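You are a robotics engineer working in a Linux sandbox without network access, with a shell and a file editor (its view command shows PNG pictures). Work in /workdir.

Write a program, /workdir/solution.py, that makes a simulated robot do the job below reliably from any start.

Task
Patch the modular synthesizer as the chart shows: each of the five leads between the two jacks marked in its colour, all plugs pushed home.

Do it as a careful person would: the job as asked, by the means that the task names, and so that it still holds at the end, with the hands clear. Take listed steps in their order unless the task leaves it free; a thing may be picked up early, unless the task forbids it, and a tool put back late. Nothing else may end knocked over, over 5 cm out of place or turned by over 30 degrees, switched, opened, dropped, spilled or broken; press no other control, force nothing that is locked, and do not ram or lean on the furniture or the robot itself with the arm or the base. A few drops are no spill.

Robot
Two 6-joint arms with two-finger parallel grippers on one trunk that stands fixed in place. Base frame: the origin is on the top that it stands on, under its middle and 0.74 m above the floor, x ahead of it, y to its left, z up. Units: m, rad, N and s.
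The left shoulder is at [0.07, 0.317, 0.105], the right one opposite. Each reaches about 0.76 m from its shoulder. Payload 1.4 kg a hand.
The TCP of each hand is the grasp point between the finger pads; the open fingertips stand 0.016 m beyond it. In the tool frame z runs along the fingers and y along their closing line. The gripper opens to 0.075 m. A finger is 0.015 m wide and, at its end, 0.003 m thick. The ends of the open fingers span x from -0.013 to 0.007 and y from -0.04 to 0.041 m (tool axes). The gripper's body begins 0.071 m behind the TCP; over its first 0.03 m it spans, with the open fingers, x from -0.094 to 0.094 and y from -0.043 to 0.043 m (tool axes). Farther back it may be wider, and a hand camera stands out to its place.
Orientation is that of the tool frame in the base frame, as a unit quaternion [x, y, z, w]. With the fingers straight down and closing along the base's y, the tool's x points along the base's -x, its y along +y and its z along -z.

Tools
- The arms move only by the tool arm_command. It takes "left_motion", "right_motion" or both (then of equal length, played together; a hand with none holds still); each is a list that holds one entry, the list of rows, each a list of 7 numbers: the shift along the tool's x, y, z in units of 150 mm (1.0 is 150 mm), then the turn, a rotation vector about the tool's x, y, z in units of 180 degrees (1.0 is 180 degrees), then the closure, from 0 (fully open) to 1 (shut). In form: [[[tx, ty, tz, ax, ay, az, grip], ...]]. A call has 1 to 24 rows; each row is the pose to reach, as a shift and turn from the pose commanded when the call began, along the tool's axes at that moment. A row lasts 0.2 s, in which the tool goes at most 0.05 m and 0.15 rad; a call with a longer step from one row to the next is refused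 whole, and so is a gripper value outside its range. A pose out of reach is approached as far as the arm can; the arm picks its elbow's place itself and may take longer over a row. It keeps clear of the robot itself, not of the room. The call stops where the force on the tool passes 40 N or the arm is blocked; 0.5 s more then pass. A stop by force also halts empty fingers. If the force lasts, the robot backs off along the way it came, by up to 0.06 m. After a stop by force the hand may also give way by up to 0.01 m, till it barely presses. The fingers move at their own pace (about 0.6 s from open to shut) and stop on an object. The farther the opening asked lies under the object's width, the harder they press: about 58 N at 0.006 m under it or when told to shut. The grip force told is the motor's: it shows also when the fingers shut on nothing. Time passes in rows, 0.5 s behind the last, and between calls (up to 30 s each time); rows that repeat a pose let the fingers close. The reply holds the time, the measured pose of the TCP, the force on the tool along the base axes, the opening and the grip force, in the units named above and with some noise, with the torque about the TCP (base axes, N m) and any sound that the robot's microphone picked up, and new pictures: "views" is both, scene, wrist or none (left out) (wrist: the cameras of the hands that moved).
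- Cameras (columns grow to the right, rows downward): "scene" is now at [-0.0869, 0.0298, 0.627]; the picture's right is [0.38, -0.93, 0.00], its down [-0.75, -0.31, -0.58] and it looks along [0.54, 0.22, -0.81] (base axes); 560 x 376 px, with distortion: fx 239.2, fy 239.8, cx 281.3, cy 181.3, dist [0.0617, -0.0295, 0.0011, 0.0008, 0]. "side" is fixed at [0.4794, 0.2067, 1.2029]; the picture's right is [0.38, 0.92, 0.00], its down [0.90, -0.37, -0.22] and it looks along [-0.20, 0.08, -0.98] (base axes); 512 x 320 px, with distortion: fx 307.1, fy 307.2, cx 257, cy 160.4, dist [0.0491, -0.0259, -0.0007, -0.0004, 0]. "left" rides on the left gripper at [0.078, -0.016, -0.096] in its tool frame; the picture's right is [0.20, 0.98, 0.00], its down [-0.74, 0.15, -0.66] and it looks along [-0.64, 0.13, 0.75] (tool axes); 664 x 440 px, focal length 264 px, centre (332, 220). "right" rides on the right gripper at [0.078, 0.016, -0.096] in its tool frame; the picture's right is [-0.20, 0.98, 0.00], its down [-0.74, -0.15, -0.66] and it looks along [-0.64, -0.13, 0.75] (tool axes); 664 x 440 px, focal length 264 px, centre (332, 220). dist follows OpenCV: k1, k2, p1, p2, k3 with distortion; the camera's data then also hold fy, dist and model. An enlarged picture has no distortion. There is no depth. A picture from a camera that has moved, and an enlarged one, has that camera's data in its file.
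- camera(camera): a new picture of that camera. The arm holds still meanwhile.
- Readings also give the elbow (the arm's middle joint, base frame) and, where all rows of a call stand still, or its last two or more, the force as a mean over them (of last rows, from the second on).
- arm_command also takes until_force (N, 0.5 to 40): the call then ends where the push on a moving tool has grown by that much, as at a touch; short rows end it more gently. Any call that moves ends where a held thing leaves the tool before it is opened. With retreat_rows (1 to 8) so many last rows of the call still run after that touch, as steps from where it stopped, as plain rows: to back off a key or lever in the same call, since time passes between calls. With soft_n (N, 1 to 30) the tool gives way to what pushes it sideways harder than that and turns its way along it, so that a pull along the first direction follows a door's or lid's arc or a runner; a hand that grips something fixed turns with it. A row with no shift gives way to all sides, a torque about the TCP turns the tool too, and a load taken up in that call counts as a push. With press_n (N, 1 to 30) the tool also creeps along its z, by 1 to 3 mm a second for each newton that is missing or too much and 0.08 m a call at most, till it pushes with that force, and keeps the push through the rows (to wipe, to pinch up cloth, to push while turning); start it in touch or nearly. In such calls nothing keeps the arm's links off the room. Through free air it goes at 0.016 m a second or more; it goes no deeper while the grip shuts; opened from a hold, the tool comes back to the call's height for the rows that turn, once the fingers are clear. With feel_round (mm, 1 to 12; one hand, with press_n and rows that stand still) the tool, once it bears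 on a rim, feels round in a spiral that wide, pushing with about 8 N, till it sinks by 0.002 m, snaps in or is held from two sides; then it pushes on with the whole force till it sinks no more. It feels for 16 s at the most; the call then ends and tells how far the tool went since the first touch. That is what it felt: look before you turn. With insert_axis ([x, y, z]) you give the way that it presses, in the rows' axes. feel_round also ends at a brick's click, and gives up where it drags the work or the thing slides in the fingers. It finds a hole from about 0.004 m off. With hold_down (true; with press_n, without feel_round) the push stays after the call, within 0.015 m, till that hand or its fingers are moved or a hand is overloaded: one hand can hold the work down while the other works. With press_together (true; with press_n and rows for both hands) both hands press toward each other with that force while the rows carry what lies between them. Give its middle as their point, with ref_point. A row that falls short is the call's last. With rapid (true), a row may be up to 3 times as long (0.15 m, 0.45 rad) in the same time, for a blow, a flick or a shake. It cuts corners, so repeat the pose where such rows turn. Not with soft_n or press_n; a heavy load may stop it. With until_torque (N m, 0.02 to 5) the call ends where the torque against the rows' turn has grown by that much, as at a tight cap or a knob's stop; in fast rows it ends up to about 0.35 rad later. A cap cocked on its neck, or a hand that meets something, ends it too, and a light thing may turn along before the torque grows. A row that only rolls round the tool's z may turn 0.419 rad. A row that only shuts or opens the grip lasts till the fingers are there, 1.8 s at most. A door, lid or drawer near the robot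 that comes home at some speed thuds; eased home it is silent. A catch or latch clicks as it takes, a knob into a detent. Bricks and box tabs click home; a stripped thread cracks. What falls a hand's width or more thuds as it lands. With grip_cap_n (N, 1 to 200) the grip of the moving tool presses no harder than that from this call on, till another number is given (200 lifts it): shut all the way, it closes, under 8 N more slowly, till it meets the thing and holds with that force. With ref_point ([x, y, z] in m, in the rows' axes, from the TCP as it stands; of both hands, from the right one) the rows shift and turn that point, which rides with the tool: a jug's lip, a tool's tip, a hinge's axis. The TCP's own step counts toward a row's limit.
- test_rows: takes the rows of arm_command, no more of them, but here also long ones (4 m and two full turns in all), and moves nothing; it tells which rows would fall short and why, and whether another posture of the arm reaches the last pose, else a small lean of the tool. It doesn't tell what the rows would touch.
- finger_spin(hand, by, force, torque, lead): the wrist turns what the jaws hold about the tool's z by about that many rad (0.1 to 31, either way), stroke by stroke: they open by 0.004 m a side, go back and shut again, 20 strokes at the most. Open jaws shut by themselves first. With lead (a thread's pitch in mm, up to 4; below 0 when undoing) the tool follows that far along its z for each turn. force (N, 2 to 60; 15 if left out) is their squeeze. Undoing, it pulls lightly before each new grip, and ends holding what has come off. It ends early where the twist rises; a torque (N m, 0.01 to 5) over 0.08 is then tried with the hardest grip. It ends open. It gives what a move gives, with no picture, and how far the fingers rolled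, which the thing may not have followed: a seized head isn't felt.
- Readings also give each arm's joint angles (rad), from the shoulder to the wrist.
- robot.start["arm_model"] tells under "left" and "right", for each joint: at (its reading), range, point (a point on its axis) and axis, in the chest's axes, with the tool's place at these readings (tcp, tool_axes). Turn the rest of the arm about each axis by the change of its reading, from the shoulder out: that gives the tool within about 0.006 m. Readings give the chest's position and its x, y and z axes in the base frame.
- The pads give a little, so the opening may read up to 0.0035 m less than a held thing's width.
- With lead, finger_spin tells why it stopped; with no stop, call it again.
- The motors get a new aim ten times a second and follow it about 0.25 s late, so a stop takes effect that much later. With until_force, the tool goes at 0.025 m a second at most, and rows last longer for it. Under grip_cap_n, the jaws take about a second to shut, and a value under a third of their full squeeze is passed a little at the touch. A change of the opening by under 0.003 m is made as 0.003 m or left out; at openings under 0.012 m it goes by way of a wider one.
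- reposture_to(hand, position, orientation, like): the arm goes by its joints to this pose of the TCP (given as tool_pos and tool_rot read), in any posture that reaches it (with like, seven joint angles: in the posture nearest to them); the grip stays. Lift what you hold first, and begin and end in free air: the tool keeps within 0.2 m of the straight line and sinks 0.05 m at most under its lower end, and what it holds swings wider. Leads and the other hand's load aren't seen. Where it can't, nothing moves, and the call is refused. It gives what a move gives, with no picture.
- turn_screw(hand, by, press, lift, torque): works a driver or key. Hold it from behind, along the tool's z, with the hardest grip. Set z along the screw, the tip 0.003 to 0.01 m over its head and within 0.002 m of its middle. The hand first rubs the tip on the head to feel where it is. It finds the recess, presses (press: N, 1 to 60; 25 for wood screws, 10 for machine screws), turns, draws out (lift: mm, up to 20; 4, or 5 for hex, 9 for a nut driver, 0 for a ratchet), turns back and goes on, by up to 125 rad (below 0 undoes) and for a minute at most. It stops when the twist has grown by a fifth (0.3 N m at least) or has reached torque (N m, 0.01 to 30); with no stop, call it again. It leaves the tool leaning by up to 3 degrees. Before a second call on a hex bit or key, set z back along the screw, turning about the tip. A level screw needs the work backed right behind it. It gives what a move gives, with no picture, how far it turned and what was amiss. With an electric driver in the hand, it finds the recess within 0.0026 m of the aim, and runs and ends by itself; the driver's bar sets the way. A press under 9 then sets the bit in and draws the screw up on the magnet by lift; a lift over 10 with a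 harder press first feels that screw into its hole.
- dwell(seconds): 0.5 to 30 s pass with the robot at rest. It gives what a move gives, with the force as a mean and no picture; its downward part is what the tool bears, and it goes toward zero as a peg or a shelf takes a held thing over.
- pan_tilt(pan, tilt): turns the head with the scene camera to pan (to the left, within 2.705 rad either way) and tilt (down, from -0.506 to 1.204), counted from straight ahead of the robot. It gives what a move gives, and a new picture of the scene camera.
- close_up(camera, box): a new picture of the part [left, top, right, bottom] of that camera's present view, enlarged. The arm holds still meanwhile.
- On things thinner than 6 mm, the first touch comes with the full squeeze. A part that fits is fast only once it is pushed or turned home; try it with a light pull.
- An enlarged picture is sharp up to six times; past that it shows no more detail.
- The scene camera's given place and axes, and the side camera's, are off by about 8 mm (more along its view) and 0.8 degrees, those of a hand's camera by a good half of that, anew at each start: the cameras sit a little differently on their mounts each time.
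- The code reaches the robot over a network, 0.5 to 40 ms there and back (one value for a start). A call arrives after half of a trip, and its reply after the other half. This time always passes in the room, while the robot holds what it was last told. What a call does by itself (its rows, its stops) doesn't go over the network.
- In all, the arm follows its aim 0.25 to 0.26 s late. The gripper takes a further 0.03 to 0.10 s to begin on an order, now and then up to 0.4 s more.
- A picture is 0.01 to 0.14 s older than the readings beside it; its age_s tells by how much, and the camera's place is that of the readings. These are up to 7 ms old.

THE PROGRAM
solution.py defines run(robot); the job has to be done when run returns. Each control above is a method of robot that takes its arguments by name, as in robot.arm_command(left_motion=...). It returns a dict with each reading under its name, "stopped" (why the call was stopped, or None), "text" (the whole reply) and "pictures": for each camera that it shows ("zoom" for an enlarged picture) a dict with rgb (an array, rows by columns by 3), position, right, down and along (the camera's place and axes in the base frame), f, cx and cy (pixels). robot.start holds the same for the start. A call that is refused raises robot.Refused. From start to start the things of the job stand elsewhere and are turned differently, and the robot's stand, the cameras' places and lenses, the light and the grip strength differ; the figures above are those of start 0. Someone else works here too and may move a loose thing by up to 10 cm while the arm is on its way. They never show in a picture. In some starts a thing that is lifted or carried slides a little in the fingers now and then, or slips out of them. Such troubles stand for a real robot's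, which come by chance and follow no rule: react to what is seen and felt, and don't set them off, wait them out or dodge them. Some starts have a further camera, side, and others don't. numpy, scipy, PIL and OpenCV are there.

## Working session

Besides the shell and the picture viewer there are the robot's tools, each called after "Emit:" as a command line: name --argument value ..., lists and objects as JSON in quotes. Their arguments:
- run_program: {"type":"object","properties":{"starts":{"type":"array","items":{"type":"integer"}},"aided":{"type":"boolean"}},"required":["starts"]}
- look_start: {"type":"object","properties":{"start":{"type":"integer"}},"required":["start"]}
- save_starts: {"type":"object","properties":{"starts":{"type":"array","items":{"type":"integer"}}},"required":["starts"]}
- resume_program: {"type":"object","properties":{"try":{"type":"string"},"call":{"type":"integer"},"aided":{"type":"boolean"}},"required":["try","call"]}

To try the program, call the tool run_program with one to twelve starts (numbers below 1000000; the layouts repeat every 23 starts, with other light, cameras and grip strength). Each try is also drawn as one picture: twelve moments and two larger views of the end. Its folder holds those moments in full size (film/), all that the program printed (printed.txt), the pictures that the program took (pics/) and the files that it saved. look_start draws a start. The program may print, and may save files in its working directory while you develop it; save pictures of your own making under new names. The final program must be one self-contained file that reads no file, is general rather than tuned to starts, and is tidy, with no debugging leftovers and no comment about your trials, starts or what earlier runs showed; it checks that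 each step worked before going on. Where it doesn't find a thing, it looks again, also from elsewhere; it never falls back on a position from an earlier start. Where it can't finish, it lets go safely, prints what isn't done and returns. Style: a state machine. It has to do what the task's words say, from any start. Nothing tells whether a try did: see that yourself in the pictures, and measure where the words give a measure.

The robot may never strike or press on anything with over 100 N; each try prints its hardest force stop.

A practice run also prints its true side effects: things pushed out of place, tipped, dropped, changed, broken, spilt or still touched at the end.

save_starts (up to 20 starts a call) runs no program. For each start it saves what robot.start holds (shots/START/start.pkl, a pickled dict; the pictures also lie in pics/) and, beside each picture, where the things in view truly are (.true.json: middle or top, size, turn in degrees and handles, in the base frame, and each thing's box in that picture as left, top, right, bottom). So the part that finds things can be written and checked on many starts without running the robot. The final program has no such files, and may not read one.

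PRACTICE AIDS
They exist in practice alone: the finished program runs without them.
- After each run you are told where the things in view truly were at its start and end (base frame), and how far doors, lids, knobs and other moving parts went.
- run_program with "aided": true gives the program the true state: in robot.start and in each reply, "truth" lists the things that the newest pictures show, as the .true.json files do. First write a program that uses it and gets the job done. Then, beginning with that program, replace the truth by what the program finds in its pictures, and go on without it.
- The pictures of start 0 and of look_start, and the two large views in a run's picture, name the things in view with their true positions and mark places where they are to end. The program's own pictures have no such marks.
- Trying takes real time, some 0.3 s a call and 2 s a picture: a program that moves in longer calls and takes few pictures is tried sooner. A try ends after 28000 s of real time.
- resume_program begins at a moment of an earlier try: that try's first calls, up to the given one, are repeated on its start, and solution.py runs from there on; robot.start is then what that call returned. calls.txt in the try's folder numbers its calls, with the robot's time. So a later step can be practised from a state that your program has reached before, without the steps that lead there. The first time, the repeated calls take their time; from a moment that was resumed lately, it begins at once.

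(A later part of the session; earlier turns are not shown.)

View /workdir/v/a.png

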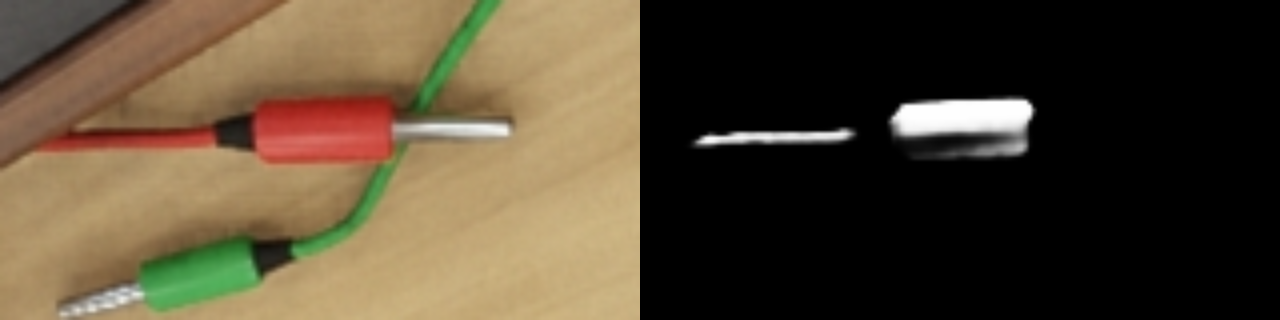

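```bash
cd /workdir && ls && wc -l src/*.py dbg.py && cat build.sh res.sh st.sh seg.sh lg.sh
```

```text
__pycache__
build.sh
dbg.py
dev.py
exp
kin.py
lg.sh
lib0.py
mont.py
pic.py
pics
piv.py
res.sh
runs
seg.sh
shots
solution.py
src
src_old
st.sh
start0
t1.py
t10.py
t11.py
t2.py
t3.py
t4.py
t5.py
t6.py
t7.py
t8.py
t9.py
tl.sh
util.py
v
  124 src/a_geom.py
  122 src/b_panel.py
  294 src/c_plug.py
   41 src/d_chart.py
  208 src/e_arm.py
  192 src/f_room.py
  218 src/g_plan.py
  485 src/h_job.py
   85 dbg.py
 1769 total
#!/bin/bash
# build.sh [exp]  -> solution.py
cd /workdir
if [ -n "$1" ]; then cat src/*.py dbg.py exp/$1.py > solution.py; else cat src/*.py > solution.py; fi
python3 -m py_compile solution.py
#!/bin/bash
# res.sh RUN CALL EXP : build solution.py that resumes from a snapshot (variable BLOB)
cd /workdir
cat src/*.py dbg.py > solution.py
python3 -c "
import glob,zlib,base64
f=sorted(glob.glob('runs/$1/state_$2_*.pkl'),key=lambda f:__import__('os').path.getmtime(f))[-1]; import sys; print(f,file=sys.stderr)
print('BLOB=%r'%base64.b64encode(zlib.compress(open(f,'rb').read())))" >> solution.py
cat exp/$3.py >> solution.py
python3 -m py_compile solution.py
#!/bin/bash
# st.sh RUN : one-line story of states
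./lg.sh $1 | awk '/^==/{ if($2=="choose_lead"){printf "\n[%s] ",$5} else if($2=="search"||$2=="revisit"){printf "%s:%s ",$2,$3} else if($2!="choose_jack"&&$2!="withdraw"&&$2!="check"&&$2!="take"){printf "%s%s ",substr($2,1,4),($2=="turn_plug"||$2=="take_aim"||$2=="lay_down")?$5:""} } /^HITCH/{printf "<<%s>> ",substr($0,7,28)}'; echo
#!/bin/bash
# seg.sh RUN FROM TO : log between state headers with these call numbers
./lg.sh $1 | awk -v a=$2 -v b=$3 '/^==/{f=($5>=a&&$5<b)} f' | grep -v "${X:-route\|pic call}"
#!/bin/bash
# lg.sh [run] : compact log
d=${1:-$(ls -dt runs/* | head -1)}; [ -d "$d" ] || d=runs/$d
sed -E 's/  +/ /g; s/\[ /[/g; s/ \]/]/g; s/([ \[-])0\./\1./g; s/ F \[[^]]*\]//; s/array\(//g; s/ ax\[[^]]*\]//g' $d/log.txt | tr -d "'" | cut -c1-${W:-150}
```

```bash
cd /workdir && cat src/a_geom.py src/b_panel.py src/d_chart.py
```

```text
from collections import Counter
from itertools import product

import cv2
import numpy as np
from scipy import ndimage
from scipy.optimize import least_squares, minimize
from scipy.spatial.transform import Rotation

UP = np.array([0.0, 0.0, 1.0])


# ------------------------------------------------------------------ geometry

def unit(v):
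    v = np.asarray(v, float)
    return v / np.maximum(np.linalg.norm(v, axis=-1, keepdims=True), 1e-12)


def exp_rot(v):
    return Rotation.from_rotvec(v).as_matrix()


def log_rot(R):
    return Rotation.from_matrix(R).as_rotvec()


def heading(angle):
    return np.array([np.cos(angle), np.sin(angle), 0.0])


def bearing(v):
    return float(np.arctan2(v[1], v[0]))


def wrap(angle):
    return (angle + np.pi) % (2 * np.pi) - np.pi


def hand_rot(facing, lean=0.0):
    """Tool pointing down, its camera side towards `facing`, the fingers leant that way by `lean`."""
    h = heading(facing)
    z = h * np.sin(lean) - UP * np.cos(lean)
    x = h * np.cos(lean) + UP * np.sin(lean)
    return np.column_stack([x, np.cross(z, x), z])


def turn_between(a, b):
    return float(np.arccos(np.clip((np.sum(a * b) - 1) / 2, -1, 1)))


def least_rot(a, b):
    """The smallest rotation that takes the direction a to b."""
    return exp_rot(unit(np.cross(a, b)) * np.arccos(np.clip(a @ b, -1, 1)))


def box_distance(points, low, high):
    gap = np.maximum(low - points, points - high)
    return np.linalg.norm(np.maximum(gap, 0), axis=-1) + np.minimum(gap.max(axis=-1), 0)


def rod_distance(points, a, b):
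    share = np.clip((points - a) @ (b - a) / max((b - a) @ (b - a), 1e-12), 0, 1)
    return np.linalg.norm(points - a - share[..., None] * (b - a), axis=-1)


class Pose:
    """A rigid frame: origin p and axes in the columns of R."""

    def __init__(self, p, R):
        self.p, self.R = np.array(p, float), np.array(R, float)

    def out(self, local):
        return np.asarray(local, float) @ self.R.T + self.p

    def into(self, points):
        return (np.asarray(points, float) - self.p) @ self.R

    def __mul__(self, other):
        return Pose(self.out(other.p), self.R @ other.R)

    def inverse(self):
        return Pose(-self.p @ self.R, self.R.T)

    def shifted(self, delta):
        return Pose(self.p + delta, self.R)


class View:
    """An undistorted picture with its pinhole camera."""

    def __init__(self, picture):
        self.rgb = np.ascontiguousarray(picture["rgb"])
        axes = np.column_stack([picture["right"], picture["down"], picture["along"]])
        self.pose = Pose(picture["position"], Rotation.from_matrix(axes).as_matrix())
        self.f = float(picture["f"])
        self.c = np.array([picture["cx"], picture["cy"]], float) - 0.5
        self.size = np.array(self.rgb.shape[1::-1])

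    def project(self, points):
        q = self.pose.into(points)
        return self.c + self.f * q[..., :2] / np.maximum(q[..., 2:], 1e-4)

    def rays(self, pixels):
        xy = (np.asarray(pixels, float) - self.c) / self.f
        return np.concatenate([xy, np.ones_like(xy[..., :1])], -1) @ self.pose.R.T

    def on_plane(self, pixels, frame):
        """Where the pixels' rays meet the frame's xy plane, in that frame."""
        o, d = frame.into(self.pose.p), self.rays(pixels) @ frame.R
        return o - d * o[2] / d[..., 2:]

    def inside(self, pixels, margin=0):
        return np.all((pixels >= margin) & (pixels <= self.size - 1 - margin), axis=-1)

    def sample(self, image, pixels):
        """The image's values at an array (rows, columns, 2) of pixels."""
        return cv2.remap(image, np.clip(pixels, -1e4, 1e4).astype(np.float32), None, cv2.INTER_LINEAR,
                         borderMode=cv2.BORDER_REPLICATE)


def grid(xs, ys):
    x, y = np.meshgrid(xs, ys, indexing="ij")
    return np.stack([x, y, np.zeros_like(x)], -1)


# ------------------------------------------------------------------ the synthesizer's panel

COLUMN_PITCH, ROW_PITCH = 0.062, 0.044
PANEL_Z, RING_RADIUS = 0.066, 0.008
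CASE_X, CASE_Y = (-0.067, 0.123), 0.167
JACKS = [(column, row) for column in range(5) for row in range(3)]


def jack_place(jack):
    """A jack in the panel's frame: origin at the middle jack, x away from the robot, y to its left."""
    return np.array([(1 - jack[1]) * ROW_PITCH, (2 - jack[0]) * COLUMN_PITCH, 0.0])


JACK_PLACES = np.array([jack_place(jack) for jack in JACKS])


def whiteness(view):
    return np.log(view.rgb.min(axis=2).astype(np.float32) + 12.0)


def ring_response(view, white, frame, xs, ys, size=1.0):
    """How much each place of the frame's plane looks like a light ring, of `size` jacks, on a dark ground."""
    step = (xs[1] - xs[0]) / size
    pixels = view.project(frame.out(grid(xs, ys)))
    flat = view.sample(white, pixels)
    n = int(0.0115 / step) + 1
    dx, dy = np.mgrid[-n:n + 1, -n:n + 1] * step
    radius, sector = np.hypot(dx, dy), np.floor(np.arctan2(dy, dx) / (np.pi / 4)) % 8
    contrasts = []
    for k in range(8):
        ring = (sector == k) & (radius > 0.0047) & (radius < 0.0074)
        ground = (sector == k) & (radius > 0.0087) & (radius < 0.0108)
        contrasts.append(cv2.filter2D(flat, -1, (ring / ring.sum() - ground / ground.sum()).astype(np.float32)))
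    response = np.sort(contrasts, axis=0)[1:4].mean(axis=0)
    return np.clip(response, 0, 0.6) * view.inside(pixels, 2)


def ring_centre(view, white, frame, guess):
    """The middle of the ring near `guess` from its outer edge, and the share of the edge that was seen."""
    angles = np.linspace(0, 2 * np.pi, 48, endpoint=False)
    spokes = np.column_stack([np.cos(angles), np.sin(angles), 0 * angles])
    radii = np.arange(0.0052, 0.0109, 0.00015)
    centre, share = np.array(guess, float), 0.0
    for _ in range(2):
        pixels = view.project(frame.out(centre + spokes[:, None] * radii[None, :, None]))
        profile = ndimage.gaussian_filter1d(np.exp(view.sample(white, pixels)), 2, axis=1)
        drop = -np.gradient(profile, axis=1)
        weight = np.maximum(drop - 0.6 * drop.max(axis=1, keepdims=True), 0) + 1e-9
        edge = (weight * radii).sum(axis=1) / weight.sum(axis=1)
        good = view.inside(pixels).all(axis=1) & (profile[:, 4] > 1.35 * profile[:, -5])
        basis = np.column_stack([spokes[:, :2], np.ones(len(angles))])
        fit = np.array([0.0, 0.0, RING_RADIUS])
        for band in (0.002, 0.001, 0.0006, 0.0004):
            used = good & (np.abs(edge - basis @ fit) < band)
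            if used.sum() < 22:
                return centre, 0.0
            fit = np.linalg.lstsq(basis[used], edge[used], rcond=None)[0]
        if abs(fit[2] - RING_RADIUS) > 0.0012:
            return centre, 0.0
        centre, share = centre + [fit[0], fit[1], 0.0], used.mean()
    return centre, share


def search_panel(view, guess, jacks, reach, turn):
    """Slide and turn the pattern of these jacks over the picture, about the guess, till it sits on the most rings."""
    step, places = 0.001, np.array([jack_place(jack) for jack in jacks])
    xs = np.arange(-ROW_PITCH - reach - 0.04, ROW_PITCH + reach + 0.04, step)
    ys = np.arange(-2 * COLUMN_PITCH - reach - 0.03, 2 * COLUMN_PITCH + reach + 0.03, step)
    response = ring_response(view, whiteness(view), guess, xs, ys)
    spread = ndimage.gaussian_filter(ndimage.maximum_filter(response ** 2, 7), 2)
    n = int(reach / step)
    best = (0.0, guess)
    for angle in np.arange(-turn, turn + 1e-6, np.radians(1.5)):
        R = exp_rot(UP * angle)
        cells = np.round(((places @ R.T)[:, :2] - [xs[0], ys[0]]) / step).astype(int)
        padded = np.pad(spread, n)
        votes = sum(padded[i:i + 2 * n + 1, j:j + 2 * n + 1] for i, j in cells)
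        i, j = np.unravel_index(votes.argmax(), votes.shape)
        if votes[i, j] > best[0]:
            best = (votes[i, j], guess * Pose([(i - n) * step, (j - n) * step, 0], R))
    return best[1]


def fit_panel(view, guess, jacks, tilt_doubt):
    """The panel's pose from these jacks' rings near their guessed places; also the jacks whose rings were seen."""
    white, panel, seen = whiteness(view), guess, {}
    for window in (0.011, 0.005, 0.002):
        offsets = np.arange(-window - 0.012, window + 0.0121, 0.001)
        found = {}
        for jack in jacks:
            place = jack_place(jack)
            if not view.inside(view.project(panel.out(place)), 4):
                continue
            response = ring_response(view, white, panel, place[0] + offsets, place[1] + offsets)[12:-12, 12:-12]
            i, j = np.unravel_index(response.argmax(), response.shape)
            if response[i, j] > 0.1:
                centre, share = ring_centre(view, white, panel, place + [offsets[12 + i], offsets[12 + j], 0])
                if share > 0.45:
                    found[jack] = (view.project(panel.out(centre)), share)
        if not found:
            return guess, {}
        places = np.array([jack_place(jack) for jack in found])
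        pixels = np.array([pixel for pixel, _ in found.values()])
        shares = np.array([share for _, share in found.values()])

        def moved(x):
            return guess * Pose(x[:3], exp_rot(x[3:]))

        def misses(x):
            return (view.on_plane(pixels, moved(x)) - places)[:, :2]

        def residuals(x):
            doubts = [0.02, 0.02, 0.01, tilt_doubt, tilt_doubt, 0.1]
            return np.r_[(misses(x) * shares[:, None]).ravel() / 0.0003, x / doubts]

        x = least_squares(residuals, np.zeros(6), loss="soft_l1", x_scale=0.01).x
        x = least_squares(residuals, x, loss="cauchy", f_scale=2.0, x_scale=0.01).x
        panel = moved(x)
        seen = {jack: found[jack][1] for jack, miss in zip(found, np.linalg.norm(misses(x), axis=1)) if miss < 0.001}
    return (panel, seen) if seen else (guess, {})


# ------------------------------------------------------------------ the chart

MARK_PLACES = JACK_PLACES * [0.049 / ROW_PITCH, 0.0745 / COLUMN_PITCH, 0]
CHART_LEAN = np.radians(20)


def chart_frame(panel, ahead=0.0, left=0.0, up=0.0, turn=0.0):
    """A chart standing behind the synthesizer: origin at its middle mark, x up its face, y to the left."""
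    R = exp_rot(UP * (bearing(panel.R[:, 0]) + turn)) @ exp_rot([0, CHART_LEAN - np.pi / 2, 0])
    return Pose(panel.out([0.186 + ahead, left, 0.068 + up]), R)


def read_chart(view, panel):
    """The chart's frame and, for each colour, the two jacks marked in it; None if that is not clear."""
    nominal, step = chart_frame(panel), 0.001
    xs, ys = np.arange(-0.12, 0.12, step), np.arange(-0.34, 0.34, step)
    light = np.log(view.rgb.max(axis=2).astype(np.float32) + 12.0)
    response = ring_response(view, light, nominal, xs, ys, size=1.2)
    wide = ndimage.gaussian_filter(ndimage.maximum_filter(response, 5), 1.5)

    def fit(x, image):
        spots = view.on_plane(view.project(chart_frame(panel, *x).out(MARK_PLACES)), nominal)
        return ndimage.map_coordinates(image, ((spots[:, :2] - [xs[0], ys[0]]) / step).T, order=1)

    smooth = ndimage.gaussian_filter(response, 1.0)
    guesses = [(ahead, left, 0.0, turn) for ahead in np.arange(-0.03, 0.05, 0.006)
               for left in np.arange(-0.12, 0.12, 0.004) for turn in np.arange(-0.15, 0.16, 0.05)]
    x = max(guesses, key=lambda x: fit(x, wide).sum())
    for image in (wide, smooth):
        simplex = x + np.r_[np.zeros((1, 4)), np.diag([0.003, 0.003, 0.003, 0.03])]
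        x = minimize(lambda x: -fit(x, image).sum(), x, method="Nelder-Mead", options={"initial_simplex": simplex}).x
    chart = chart_frame(panel, *x)
    patch = grid(*[np.linspace(-0.004, 0.004, 5)] * 2).reshape(-1, 3)
    pixels = view.project(chart.out(MARK_PLACES[:, None] + patch))
    marked = {colour: [jack for jack, share in zip(JACKS, view.sample(member, pixels).mean(axis=1)) if share > 0.5]
              for colour, member in colour_maps(view).items()}
    if np.sum(fit(x, smooth) > 0.15) < 14 or any(len(jacks) != 2 for jacks in marked.values()):
        return None
    return chart, marked
```

```bash
cd /workdir && cat src/c_plug.py
```

```text
# ------------------------------------------------------------------ colours and plugs

# Log ratios red/green and blue/green.
LEAD_CHROMA = {"red": (1.35, -0.25), "yellow": (0.18, -1.0), "green": (-0.72, -0.85),
               "blue": (-0.52, 0.60), "purple": (0.68, 0.74)}
GROUND_CHROMA = [(0.23, -0.42), (0.04, -0.08), (0.58, -0.50)]
COLOURS = list(LEAD_CHROMA)

# Outlines as (distance behind the tip, radius).
SHAFT = [(0.0, 0.0017), (0.0025, 0.0032), (0.030, 0.0032)]
BARREL = [(0.030, 0.006), (0.031, 0.007), (0.062, 0.007), (0.065, 0.0052)]
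BOOT = [(0.065, 0.0042), (0.075, 0.0028)]
SHAFT_LENGTH, BARREL_MIDDLE, BARREL_RADIUS, PLUG_LENGTH = 0.030, 0.0475, 0.007, 0.075


def colour_maps(view):
    """For each lead colour, how surely each pixel has it (0 to 1)."""
    if not hasattr(view, "maps"):
        log = np.log(cv2.GaussianBlur(view.rgb.astype(np.float32), (0, 0), 0.7) + 7.0)
        a, b = log[..., 0] - log[..., 1], log[..., 2] - log[..., 1]
        distances = np.array([np.hypot(a - p, b - q) for p, q in [*LEAD_CHROMA.values(), *GROUND_CHROMA]])
        weights = np.exp((distances.min(axis=0) - distances) / 0.09)
        view.maps = dict(zip(COLOURS, (weights / weights.sum(axis=0)).astype(np.float32)))
    return view.maps


class Plug:
    """A plug by the middle of its barrel and the direction in which its tip points."""

    def __init__(self, colour, middle, axis, score=0.0):
        self.colour, self.middle, self.axis, self.score = colour, np.array(middle, float), unit(axis), score

    def point(self, behind_tip):
        return self.middle + (BARREL_MIDDLE - behind_tip) * self.axis

    @property
    def tip(self):
        return self.point(0.0)

    def moved(self, pose):
        return Plug(self.colour, pose.out(self.middle), pose.R @ self.axis, self.score)

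    def frame(self, eye):
        side = unit(np.cross(self.axis, eye - self.middle))
        return Pose(self.middle, np.column_stack([self.axis, side, np.cross(self.axis, side)]))


def silhouette(view, frame, outline, count):
    """Evenly spread points (in the plug's frame), pixels and outward normals of a turned part's silhouette."""
    angles = np.linspace(0, 2 * np.pi, 48, endpoint=False)
    points = np.concatenate([np.column_stack([0 * angles + BARREL_MIDDLE - s, r * np.cos(angles), r * np.sin(angles)])
                             for s, r in outline])
    pixels = view.project(frame.out(points))
    order = cv2.convexHull(pixels.astype(np.float32), returnPoints=False).ravel()
    order = np.r_[order, order[0]]
    along = np.r_[0, np.cumsum(np.linalg.norm(np.diff(pixels[order], axis=0), axis=1))]
    at = (np.arange(count) + 0.5) / count * along[-1]
    local = np.column_stack([np.interp(at, along, points[order, k]) for k in range(3)])
    edge = np.diff(pixels[order], axis=0)[np.clip(np.searchsorted(along, at) - 1, 0, len(order) - 2)]
    normals = unit(np.column_stack([edge[:, 1], -edge[:, 0]]))
    spots = view.project(frame.out(local))
    normals *= np.sign(np.sum(normals * (spots - spots.mean(axis=0)), axis=1))[:, None]
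    return local, spots, normals, pixels[order[:-1]].astype(np.float32)


def barrel_outline(view, frame):
    """The border of the coloured patch that the barrel makes in the picture."""
    local, spots, normals, hull = silhouette(view, frame, BARREL, 100)
    nearer = BOOT if frame.into(view.pose.p)[0] < 0 else SHAFT
    local2, spots2, normals2, hull2 = silhouette(view, frame, nearer, 40)

    def depth(polygon, pixels):
        return np.array([cv2.pointPolygonTest(polygon, (float(u), float(v)), True) for u, v in pixels])

    pixel = view.f * 0.001 / frame_depth(view, frame)
    free, cut = depth(hull2, spots) < -0.3 * pixel, depth(hull, spots2) > 0.8 * pixel
    return np.r_[local[free], local2[cut]], np.r_[spots[free], spots2[cut]], np.r_[normals[free], -normals2[cut]]


def frame_depth(view, frame):
    return max(view.pose.into(frame.p)[2], 0.02)


def colour_edges(view, colour, spots, normals, reach, width):
    """Along each normal, the offset at which the colour ends, and how clearly."""
    step = max(width / 6, 0.25)
    n, k = int(reach / step) + 1, max(int(round(width / step)), 2)
    offsets = np.arange(-n - 2 * k, n + 2 * k + 1) * step
    pixels = spots[:, None] + offsets[None, :, None] * normals[:, None]
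    member = view.sample(colour_maps(view)[colour], pixels)
    sums = np.cumsum(member, axis=1)
    at = np.arange(2 * k, 2 * k + 2 * n + 1)
    drop = ((sums[:, at - 1] - sums[:, at - 1 - k]) - (sums[:, at + k] - sums[:, at])) / k
    best = at[np.argmax(drop - 0.15 * np.abs(offsets[at]) / reach, axis=1)]
    clarity = np.clip(drop.max(axis=1), 0, 1) * view.inside(pixels[:, [0, -1]]).all(axis=1)
    rgb = view.sample(view.rgb, pixels).astype(float)
    window = np.take_along_axis(rgb, (best[:, None] + np.arange(-k, k + 1))[..., None], axis=1)
    inner, outer = window[:, :k // 2 + 1].mean(axis=1), window[:, -(k // 2 + 1):].mean(axis=1)
    contrast = inner - outer
    share = np.sum((window - outer[:, None]) * contrast[:, None], axis=2) / (np.sum(contrast ** 2, axis=1) + 1)[:, None]
    return offsets[best] + (np.clip(share, 0, 1).sum(axis=1) - k - 0.5) * step, clarity


def fit_plug(view, plug, prior, hidden=None, reaches=(0.007, 0.004, 0.002, 0.001, 0.001)):
    """Fit the barrel's outline to the picture.

    `prior` gives a plug's deviations from what is known, in standard deviations, and `hidden` tells which
    points of the outline may be covered. The result's score is the share of the outline that fits.
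    """
    for reach in reaches:
        frame = plug.frame(view.pose.p)
        scale = view.f / frame_depth(view, frame)
        local, spots, normals = barrel_outline(view, frame)
        if hidden is not None:
            free = ~hidden(frame.out(local))
            local, spots, normals = local[free], spots[free], normals[free]
        if len(local) < 12:
            return Plug(plug.colour, plug.middle, plug.axis)
        offset, clarity = colour_edges(view, plug.colour, spots, normals, reach * scale, max(0.0008 * scale, 2.0))
        edges, weight = spots + offset[:, None] * normals, np.clip((clarity - 0.25) / 0.35, 0, 1)
        doubt = max(0.15 * reach * scale, 0.5)

        def moved(x):
            return frame * Pose(x[:3], exp_rot([0.0, x[3], x[4]]))

        def misses(x):
            return np.sum((view.project(moved(x).out(local)) - edges) * normals, axis=1)

        def residuals(x):
            miss, pose = misses(x) / doubt, moved(x)
            robust = np.sign(miss) * np.sqrt(np.log1p(miss ** 2))
            return np.r_[0.5 * weight * robust, prior(Plug(plug.colour, pose.p, pose.R[:, 0]))]

        x = least_squares(residuals, np.zeros(5), x_scale=[0.001] * 3 + [0.03] * 2, max_nfev=25).x
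        score = np.mean((weight > 0.3) & (np.abs(misses(x)) < max(0.0005 * scale, 1.0)))
        plug = Plug(plug.colour, moved(x).p, moved(x).R[:, 0], score)
    return plug


def bar_kernel(angle, step, along, across):
    """An averaging kernel over a bar that spans `along` in the direction `angle`, and `across` on both sides."""
    n = int(np.hypot(max(np.abs(along)), across[1]) / step) + 1
    dx, dy = np.mgrid[-n:n + 1, -n:n + 1] * step
    u, v = dx * np.cos(angle) + dy * np.sin(angle), np.abs(dy * np.cos(angle) - dx * np.sin(angle))
    bar = (u >= along[0]) & (u <= along[1]) & (v >= across[0]) & (v <= across[1])
    return (bar / bar.sum()).astype(np.float32)


def tip_evidence(view, plug):
    """Positive if the dark boot and the cord lie at the plug's tail and the bare shaft at its tip."""
    side = unit(np.cross(plug.axis, view.pose.p - plug.middle))

    def strip(image, distances, width):
        points = plug.middle + np.multiply.outer(distances, plug.axis)[:, None] \
            + np.multiply.outer(np.linspace(-width, width, 9), side)
        return view.sample(image, view.project(points)).astype(float)

    def tailness(sign):
        light = strip(view.rgb, sign * np.linspace(0.021, 0.026, 6), 0.002).max(axis=2)
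        cord = strip(colour_maps(view)[plug.colour], sign * np.linspace(0.030, 0.042, 7), 0.004).max(axis=1)
        return cord.mean() - 0.7 * np.log(np.percentile(light, 70) + 15)

    return tailness(-1) - tailness(1)


def colour_beyond(view, plug):
    """How much the colour goes on past the barrel's two ends (0 to 2), as it does along a cord near the camera."""
    frame = plug.frame(view.pose.p)
    _, spots, normals, _ = silhouette(view, frame, BARREL, 100)
    outside = view.sample(colour_maps(view)[plug.colour],
                          (spots + normals * 0.003 * view.f / frame_depth(view, frame))[None])[0]
    forwards = normals @ unit(view.project(plug.tip) - view.project(plug.middle))
    return outside[forwards > 0.7].mean() + outside[forwards < -0.7].mean()


def resting_height(axis):
    """How high the middle of a plug is over what it rests on."""
    return max(-BARREL_MIDDLE * axis[2] + 0.001, BARREL_RADIUS * np.hypot(*axis[:2]) + 0.015 * abs(axis[2]))


def resting_plug(view, colour, place, along, height):
    """The plug, lying or propped on its tip, that best explains a bar seen at `place` on a level surface."""
    def prior(plug):
        afloat = (plug.middle[2] - resting_height(plug.axis) - height) / 0.003
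        return [1.5 * np.sqrt(np.log1p(afloat ** 2)) if afloat > 0 else afloat, plug.axis[2] / 0.3]

    def merit(plug):
        return plug.score + 0.2 * np.clip(tip_evidence(view, plug), -1, 0.7) - 0.1 * abs(plug.axis[2])

    sight = unit(place - view.pose.p)
    across = unit(sight - sight @ along * along)
    guesses = []
    for share in np.sin(np.radians([0, 22, 45, 70])) / -across[2]:
        for sign in (1, -1) if share < 1 else ():
            axis = share * across + sign * np.sqrt(1 - share ** 2) * along
            middle = place + sight * (height + resting_height(axis) - place[2]) / sight[2]
            guesses.append(fit_plug(view, Plug(colour, middle, axis), prior, reaches=(0.005, 0.0025)))
    return max((fit_plug(view, plug, prior, reaches=(0.002, 0.001)) for plug in sorted(guesses, key=merit)[-3:]), key=merit)


def lying_plugs(view, colour, centre, half, height, in_sight):
    """The plugs of a colour on a level surface, within `half` of `centre`, at places that `in_sight` allows."""
    step = 0.001
    xs, ys = (np.arange(c - half, c + half, step) for c in centre[:2])
    places = grid(xs, ys) + UP * (height + BARREL_RADIUS)
    pixels = view.project(places)
    member = view.sample(colour_maps(view)[colour], pixels) * (view.inside(pixels) & in_sight(places))
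    solid = member
    for operation, size in ((cv2.MORPH_CLOSE, 3), (cv2.MORPH_OPEN, 9)):
        solid = cv2.morphologyEx(solid, operation, cv2.getStructuringElement(cv2.MORPH_ELLIPSE, (size, size)))
    if solid.max() < 0.5:
        return []
    angles = np.radians(np.arange(0, 180, 10))
    match = np.array([cv2.filter2D(0.5 * (member + solid), -1, bar_kernel(a, step, (-0.018, 0.018), (0, 0.0062)))
                      - 0.7 * cv2.filter2D(solid, -1, bar_kernel(a, step, (-0.018, 0.018), (0.012, 0.016)))
                      for a in angles])
    best, plugs = match.max(axis=0), []
    for _ in range(4):
        i, j = np.unravel_index(best.argmax(), best.shape)
        if best[i, j] < 0.4:
            break
        along, offset = heading(angles[match[:, i, j].argmax()]), places - places[i, j]
        bar = (np.abs(offset @ along) < 0.034) & (np.abs(offset @ np.cross(UP, along)) < 0.012)
        best[bar] = 0
        weight = solid[bar] * (solid[bar] > 0.4) + 1e-9
        plugs.append(resting_plug(view, colour, weight @ places[bar] / weight.sum(), along, height))
        plugs[-1].score -= 0.25 * colour_beyond(view, plugs[-1])
    return [plug for plug in plugs if plug.score > 0.45]


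def standing_plug(view, colour, panel, jack):
    """The plug that stands in a jack; its `rise` tells by how much it is short of home."""
    def prior(plug):
        return np.r_[(panel.into(plug.middle) - jack_place(jack))[:2] / 0.0003, (plug.axis @ panel.R)[:2] / 0.02]

    middles = [panel.out(jack_place(jack) + UP * (BARREL_MIDDLE - depth)) for depth in (SHAFT_LENGTH, 0.021, 0.012)]
    plug = max((fit_plug(view, Plug(colour, middle, -panel.R[:, 2]), prior, reaches=(0.004, 0.002, 0.0015))
                for middle in middles), key=lambda fit: fit.score)
    plug.rise = panel.into(plug.middle)[2] - BARREL_MIDDLE + SHAFT_LENGTH
    return plug


# Where the pads hold a plug, in the tool frame, and how far behind its tip.
PINCH, PINCH_AT = np.array([-0.003, 0.0, 0.011]), 0.051
FINGERTIP = 0.016


def pitch_in_hand(held):
    """The angle from the fingers' direction to a held plug's, counted towards the camera's side."""
    return float(np.arctan2(held.axis[0], held.axis[2]))


def pinch_on(held):
    """The point of a held plug's axis that lies between the pads."""
    return held.middle + (PINCH - held.middle) @ held.axis * held.axis


def plug_in_hand(colour, pitch, pinch=PINCH, behind_tip=PINCH_AT):
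    axis = np.array([np.sin(pitch), 0, np.cos(pitch)])
    return Plug(colour, pinch + (behind_tip - BARREL_MIDDLE) * axis, axis)


def held_plug(view, expected):
    """The plug between the fingers, from a hand camera's view whose pose is given in the tool frame."""
    def hidden(points):
        eye = view.pose.p
        at_fingertips = points[:, 0] + np.maximum(points[:, 2] - FINGERTIP, 0) * (eye[0] - points[:, 0]) / (points[:, 2] - eye[2])
        return ((points[:, 1] - points[:, 1].mean()) * np.sign(eye[1]) > 0.0042) & (at_fingertips < 0.011)

    def prior(plug):
        miss = np.cross(plug.middle - PINCH, plug.axis)[1]
        return [plug.middle[1] / 0.004, plug.axis[1] / 0.025, miss / 0.006, (plug.middle - PINCH) @ plug.axis / 0.015]

    def merit(plug):
        return plug.score - 0.1 * abs(wrap(pitch_in_hand(plug) - pitch_in_hand(expected)))

    along, across = np.mgrid[-0.027:0.0271:0.003, -0.0105:0.0106:0.007]
    sign = np.where((np.abs(along) < 0.017) & (np.abs(across) < 0.007), 1.0, -0.7)
    member, guesses = colour_maps(view)[expected.colour], []
    for pitch in pitch_in_hand(expected) + np.radians(np.arange(-108, 109, 6)):
        for behind_tip in np.arange(0.033, 0.0651, 0.004):
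            plug = plug_in_hand(expected.colour, pitch, pinch_on(expected), behind_tip)
            points = plug.frame(view.pose.p).out(np.stack([along, across, 0 * along], -1))
            guesses.append((np.sum(view.sample(member, view.project(points)) * sign), pitch, plug))
    guesses.sort(key=lambda guess: -guess[0])
    other = next(guess for guess in guesses if abs(guess[1] - guesses[0][1]) > 0.35)
    best = max((fit_plug(view, plug, prior, hidden) for plug in (guesses[0][2], other[2], expected)), key=merit)
    for change, slide in product((-0.13, 0.13), (-0.004, 0.004)):
        if best.score < 0.85:
            axis = exp_rot([0, change, 0]) @ best.axis
            best = max(best, fit_plug(view, Plug(best.colour, best.middle + slide * axis, axis), prior, hidden), key=merit)
    return best
```

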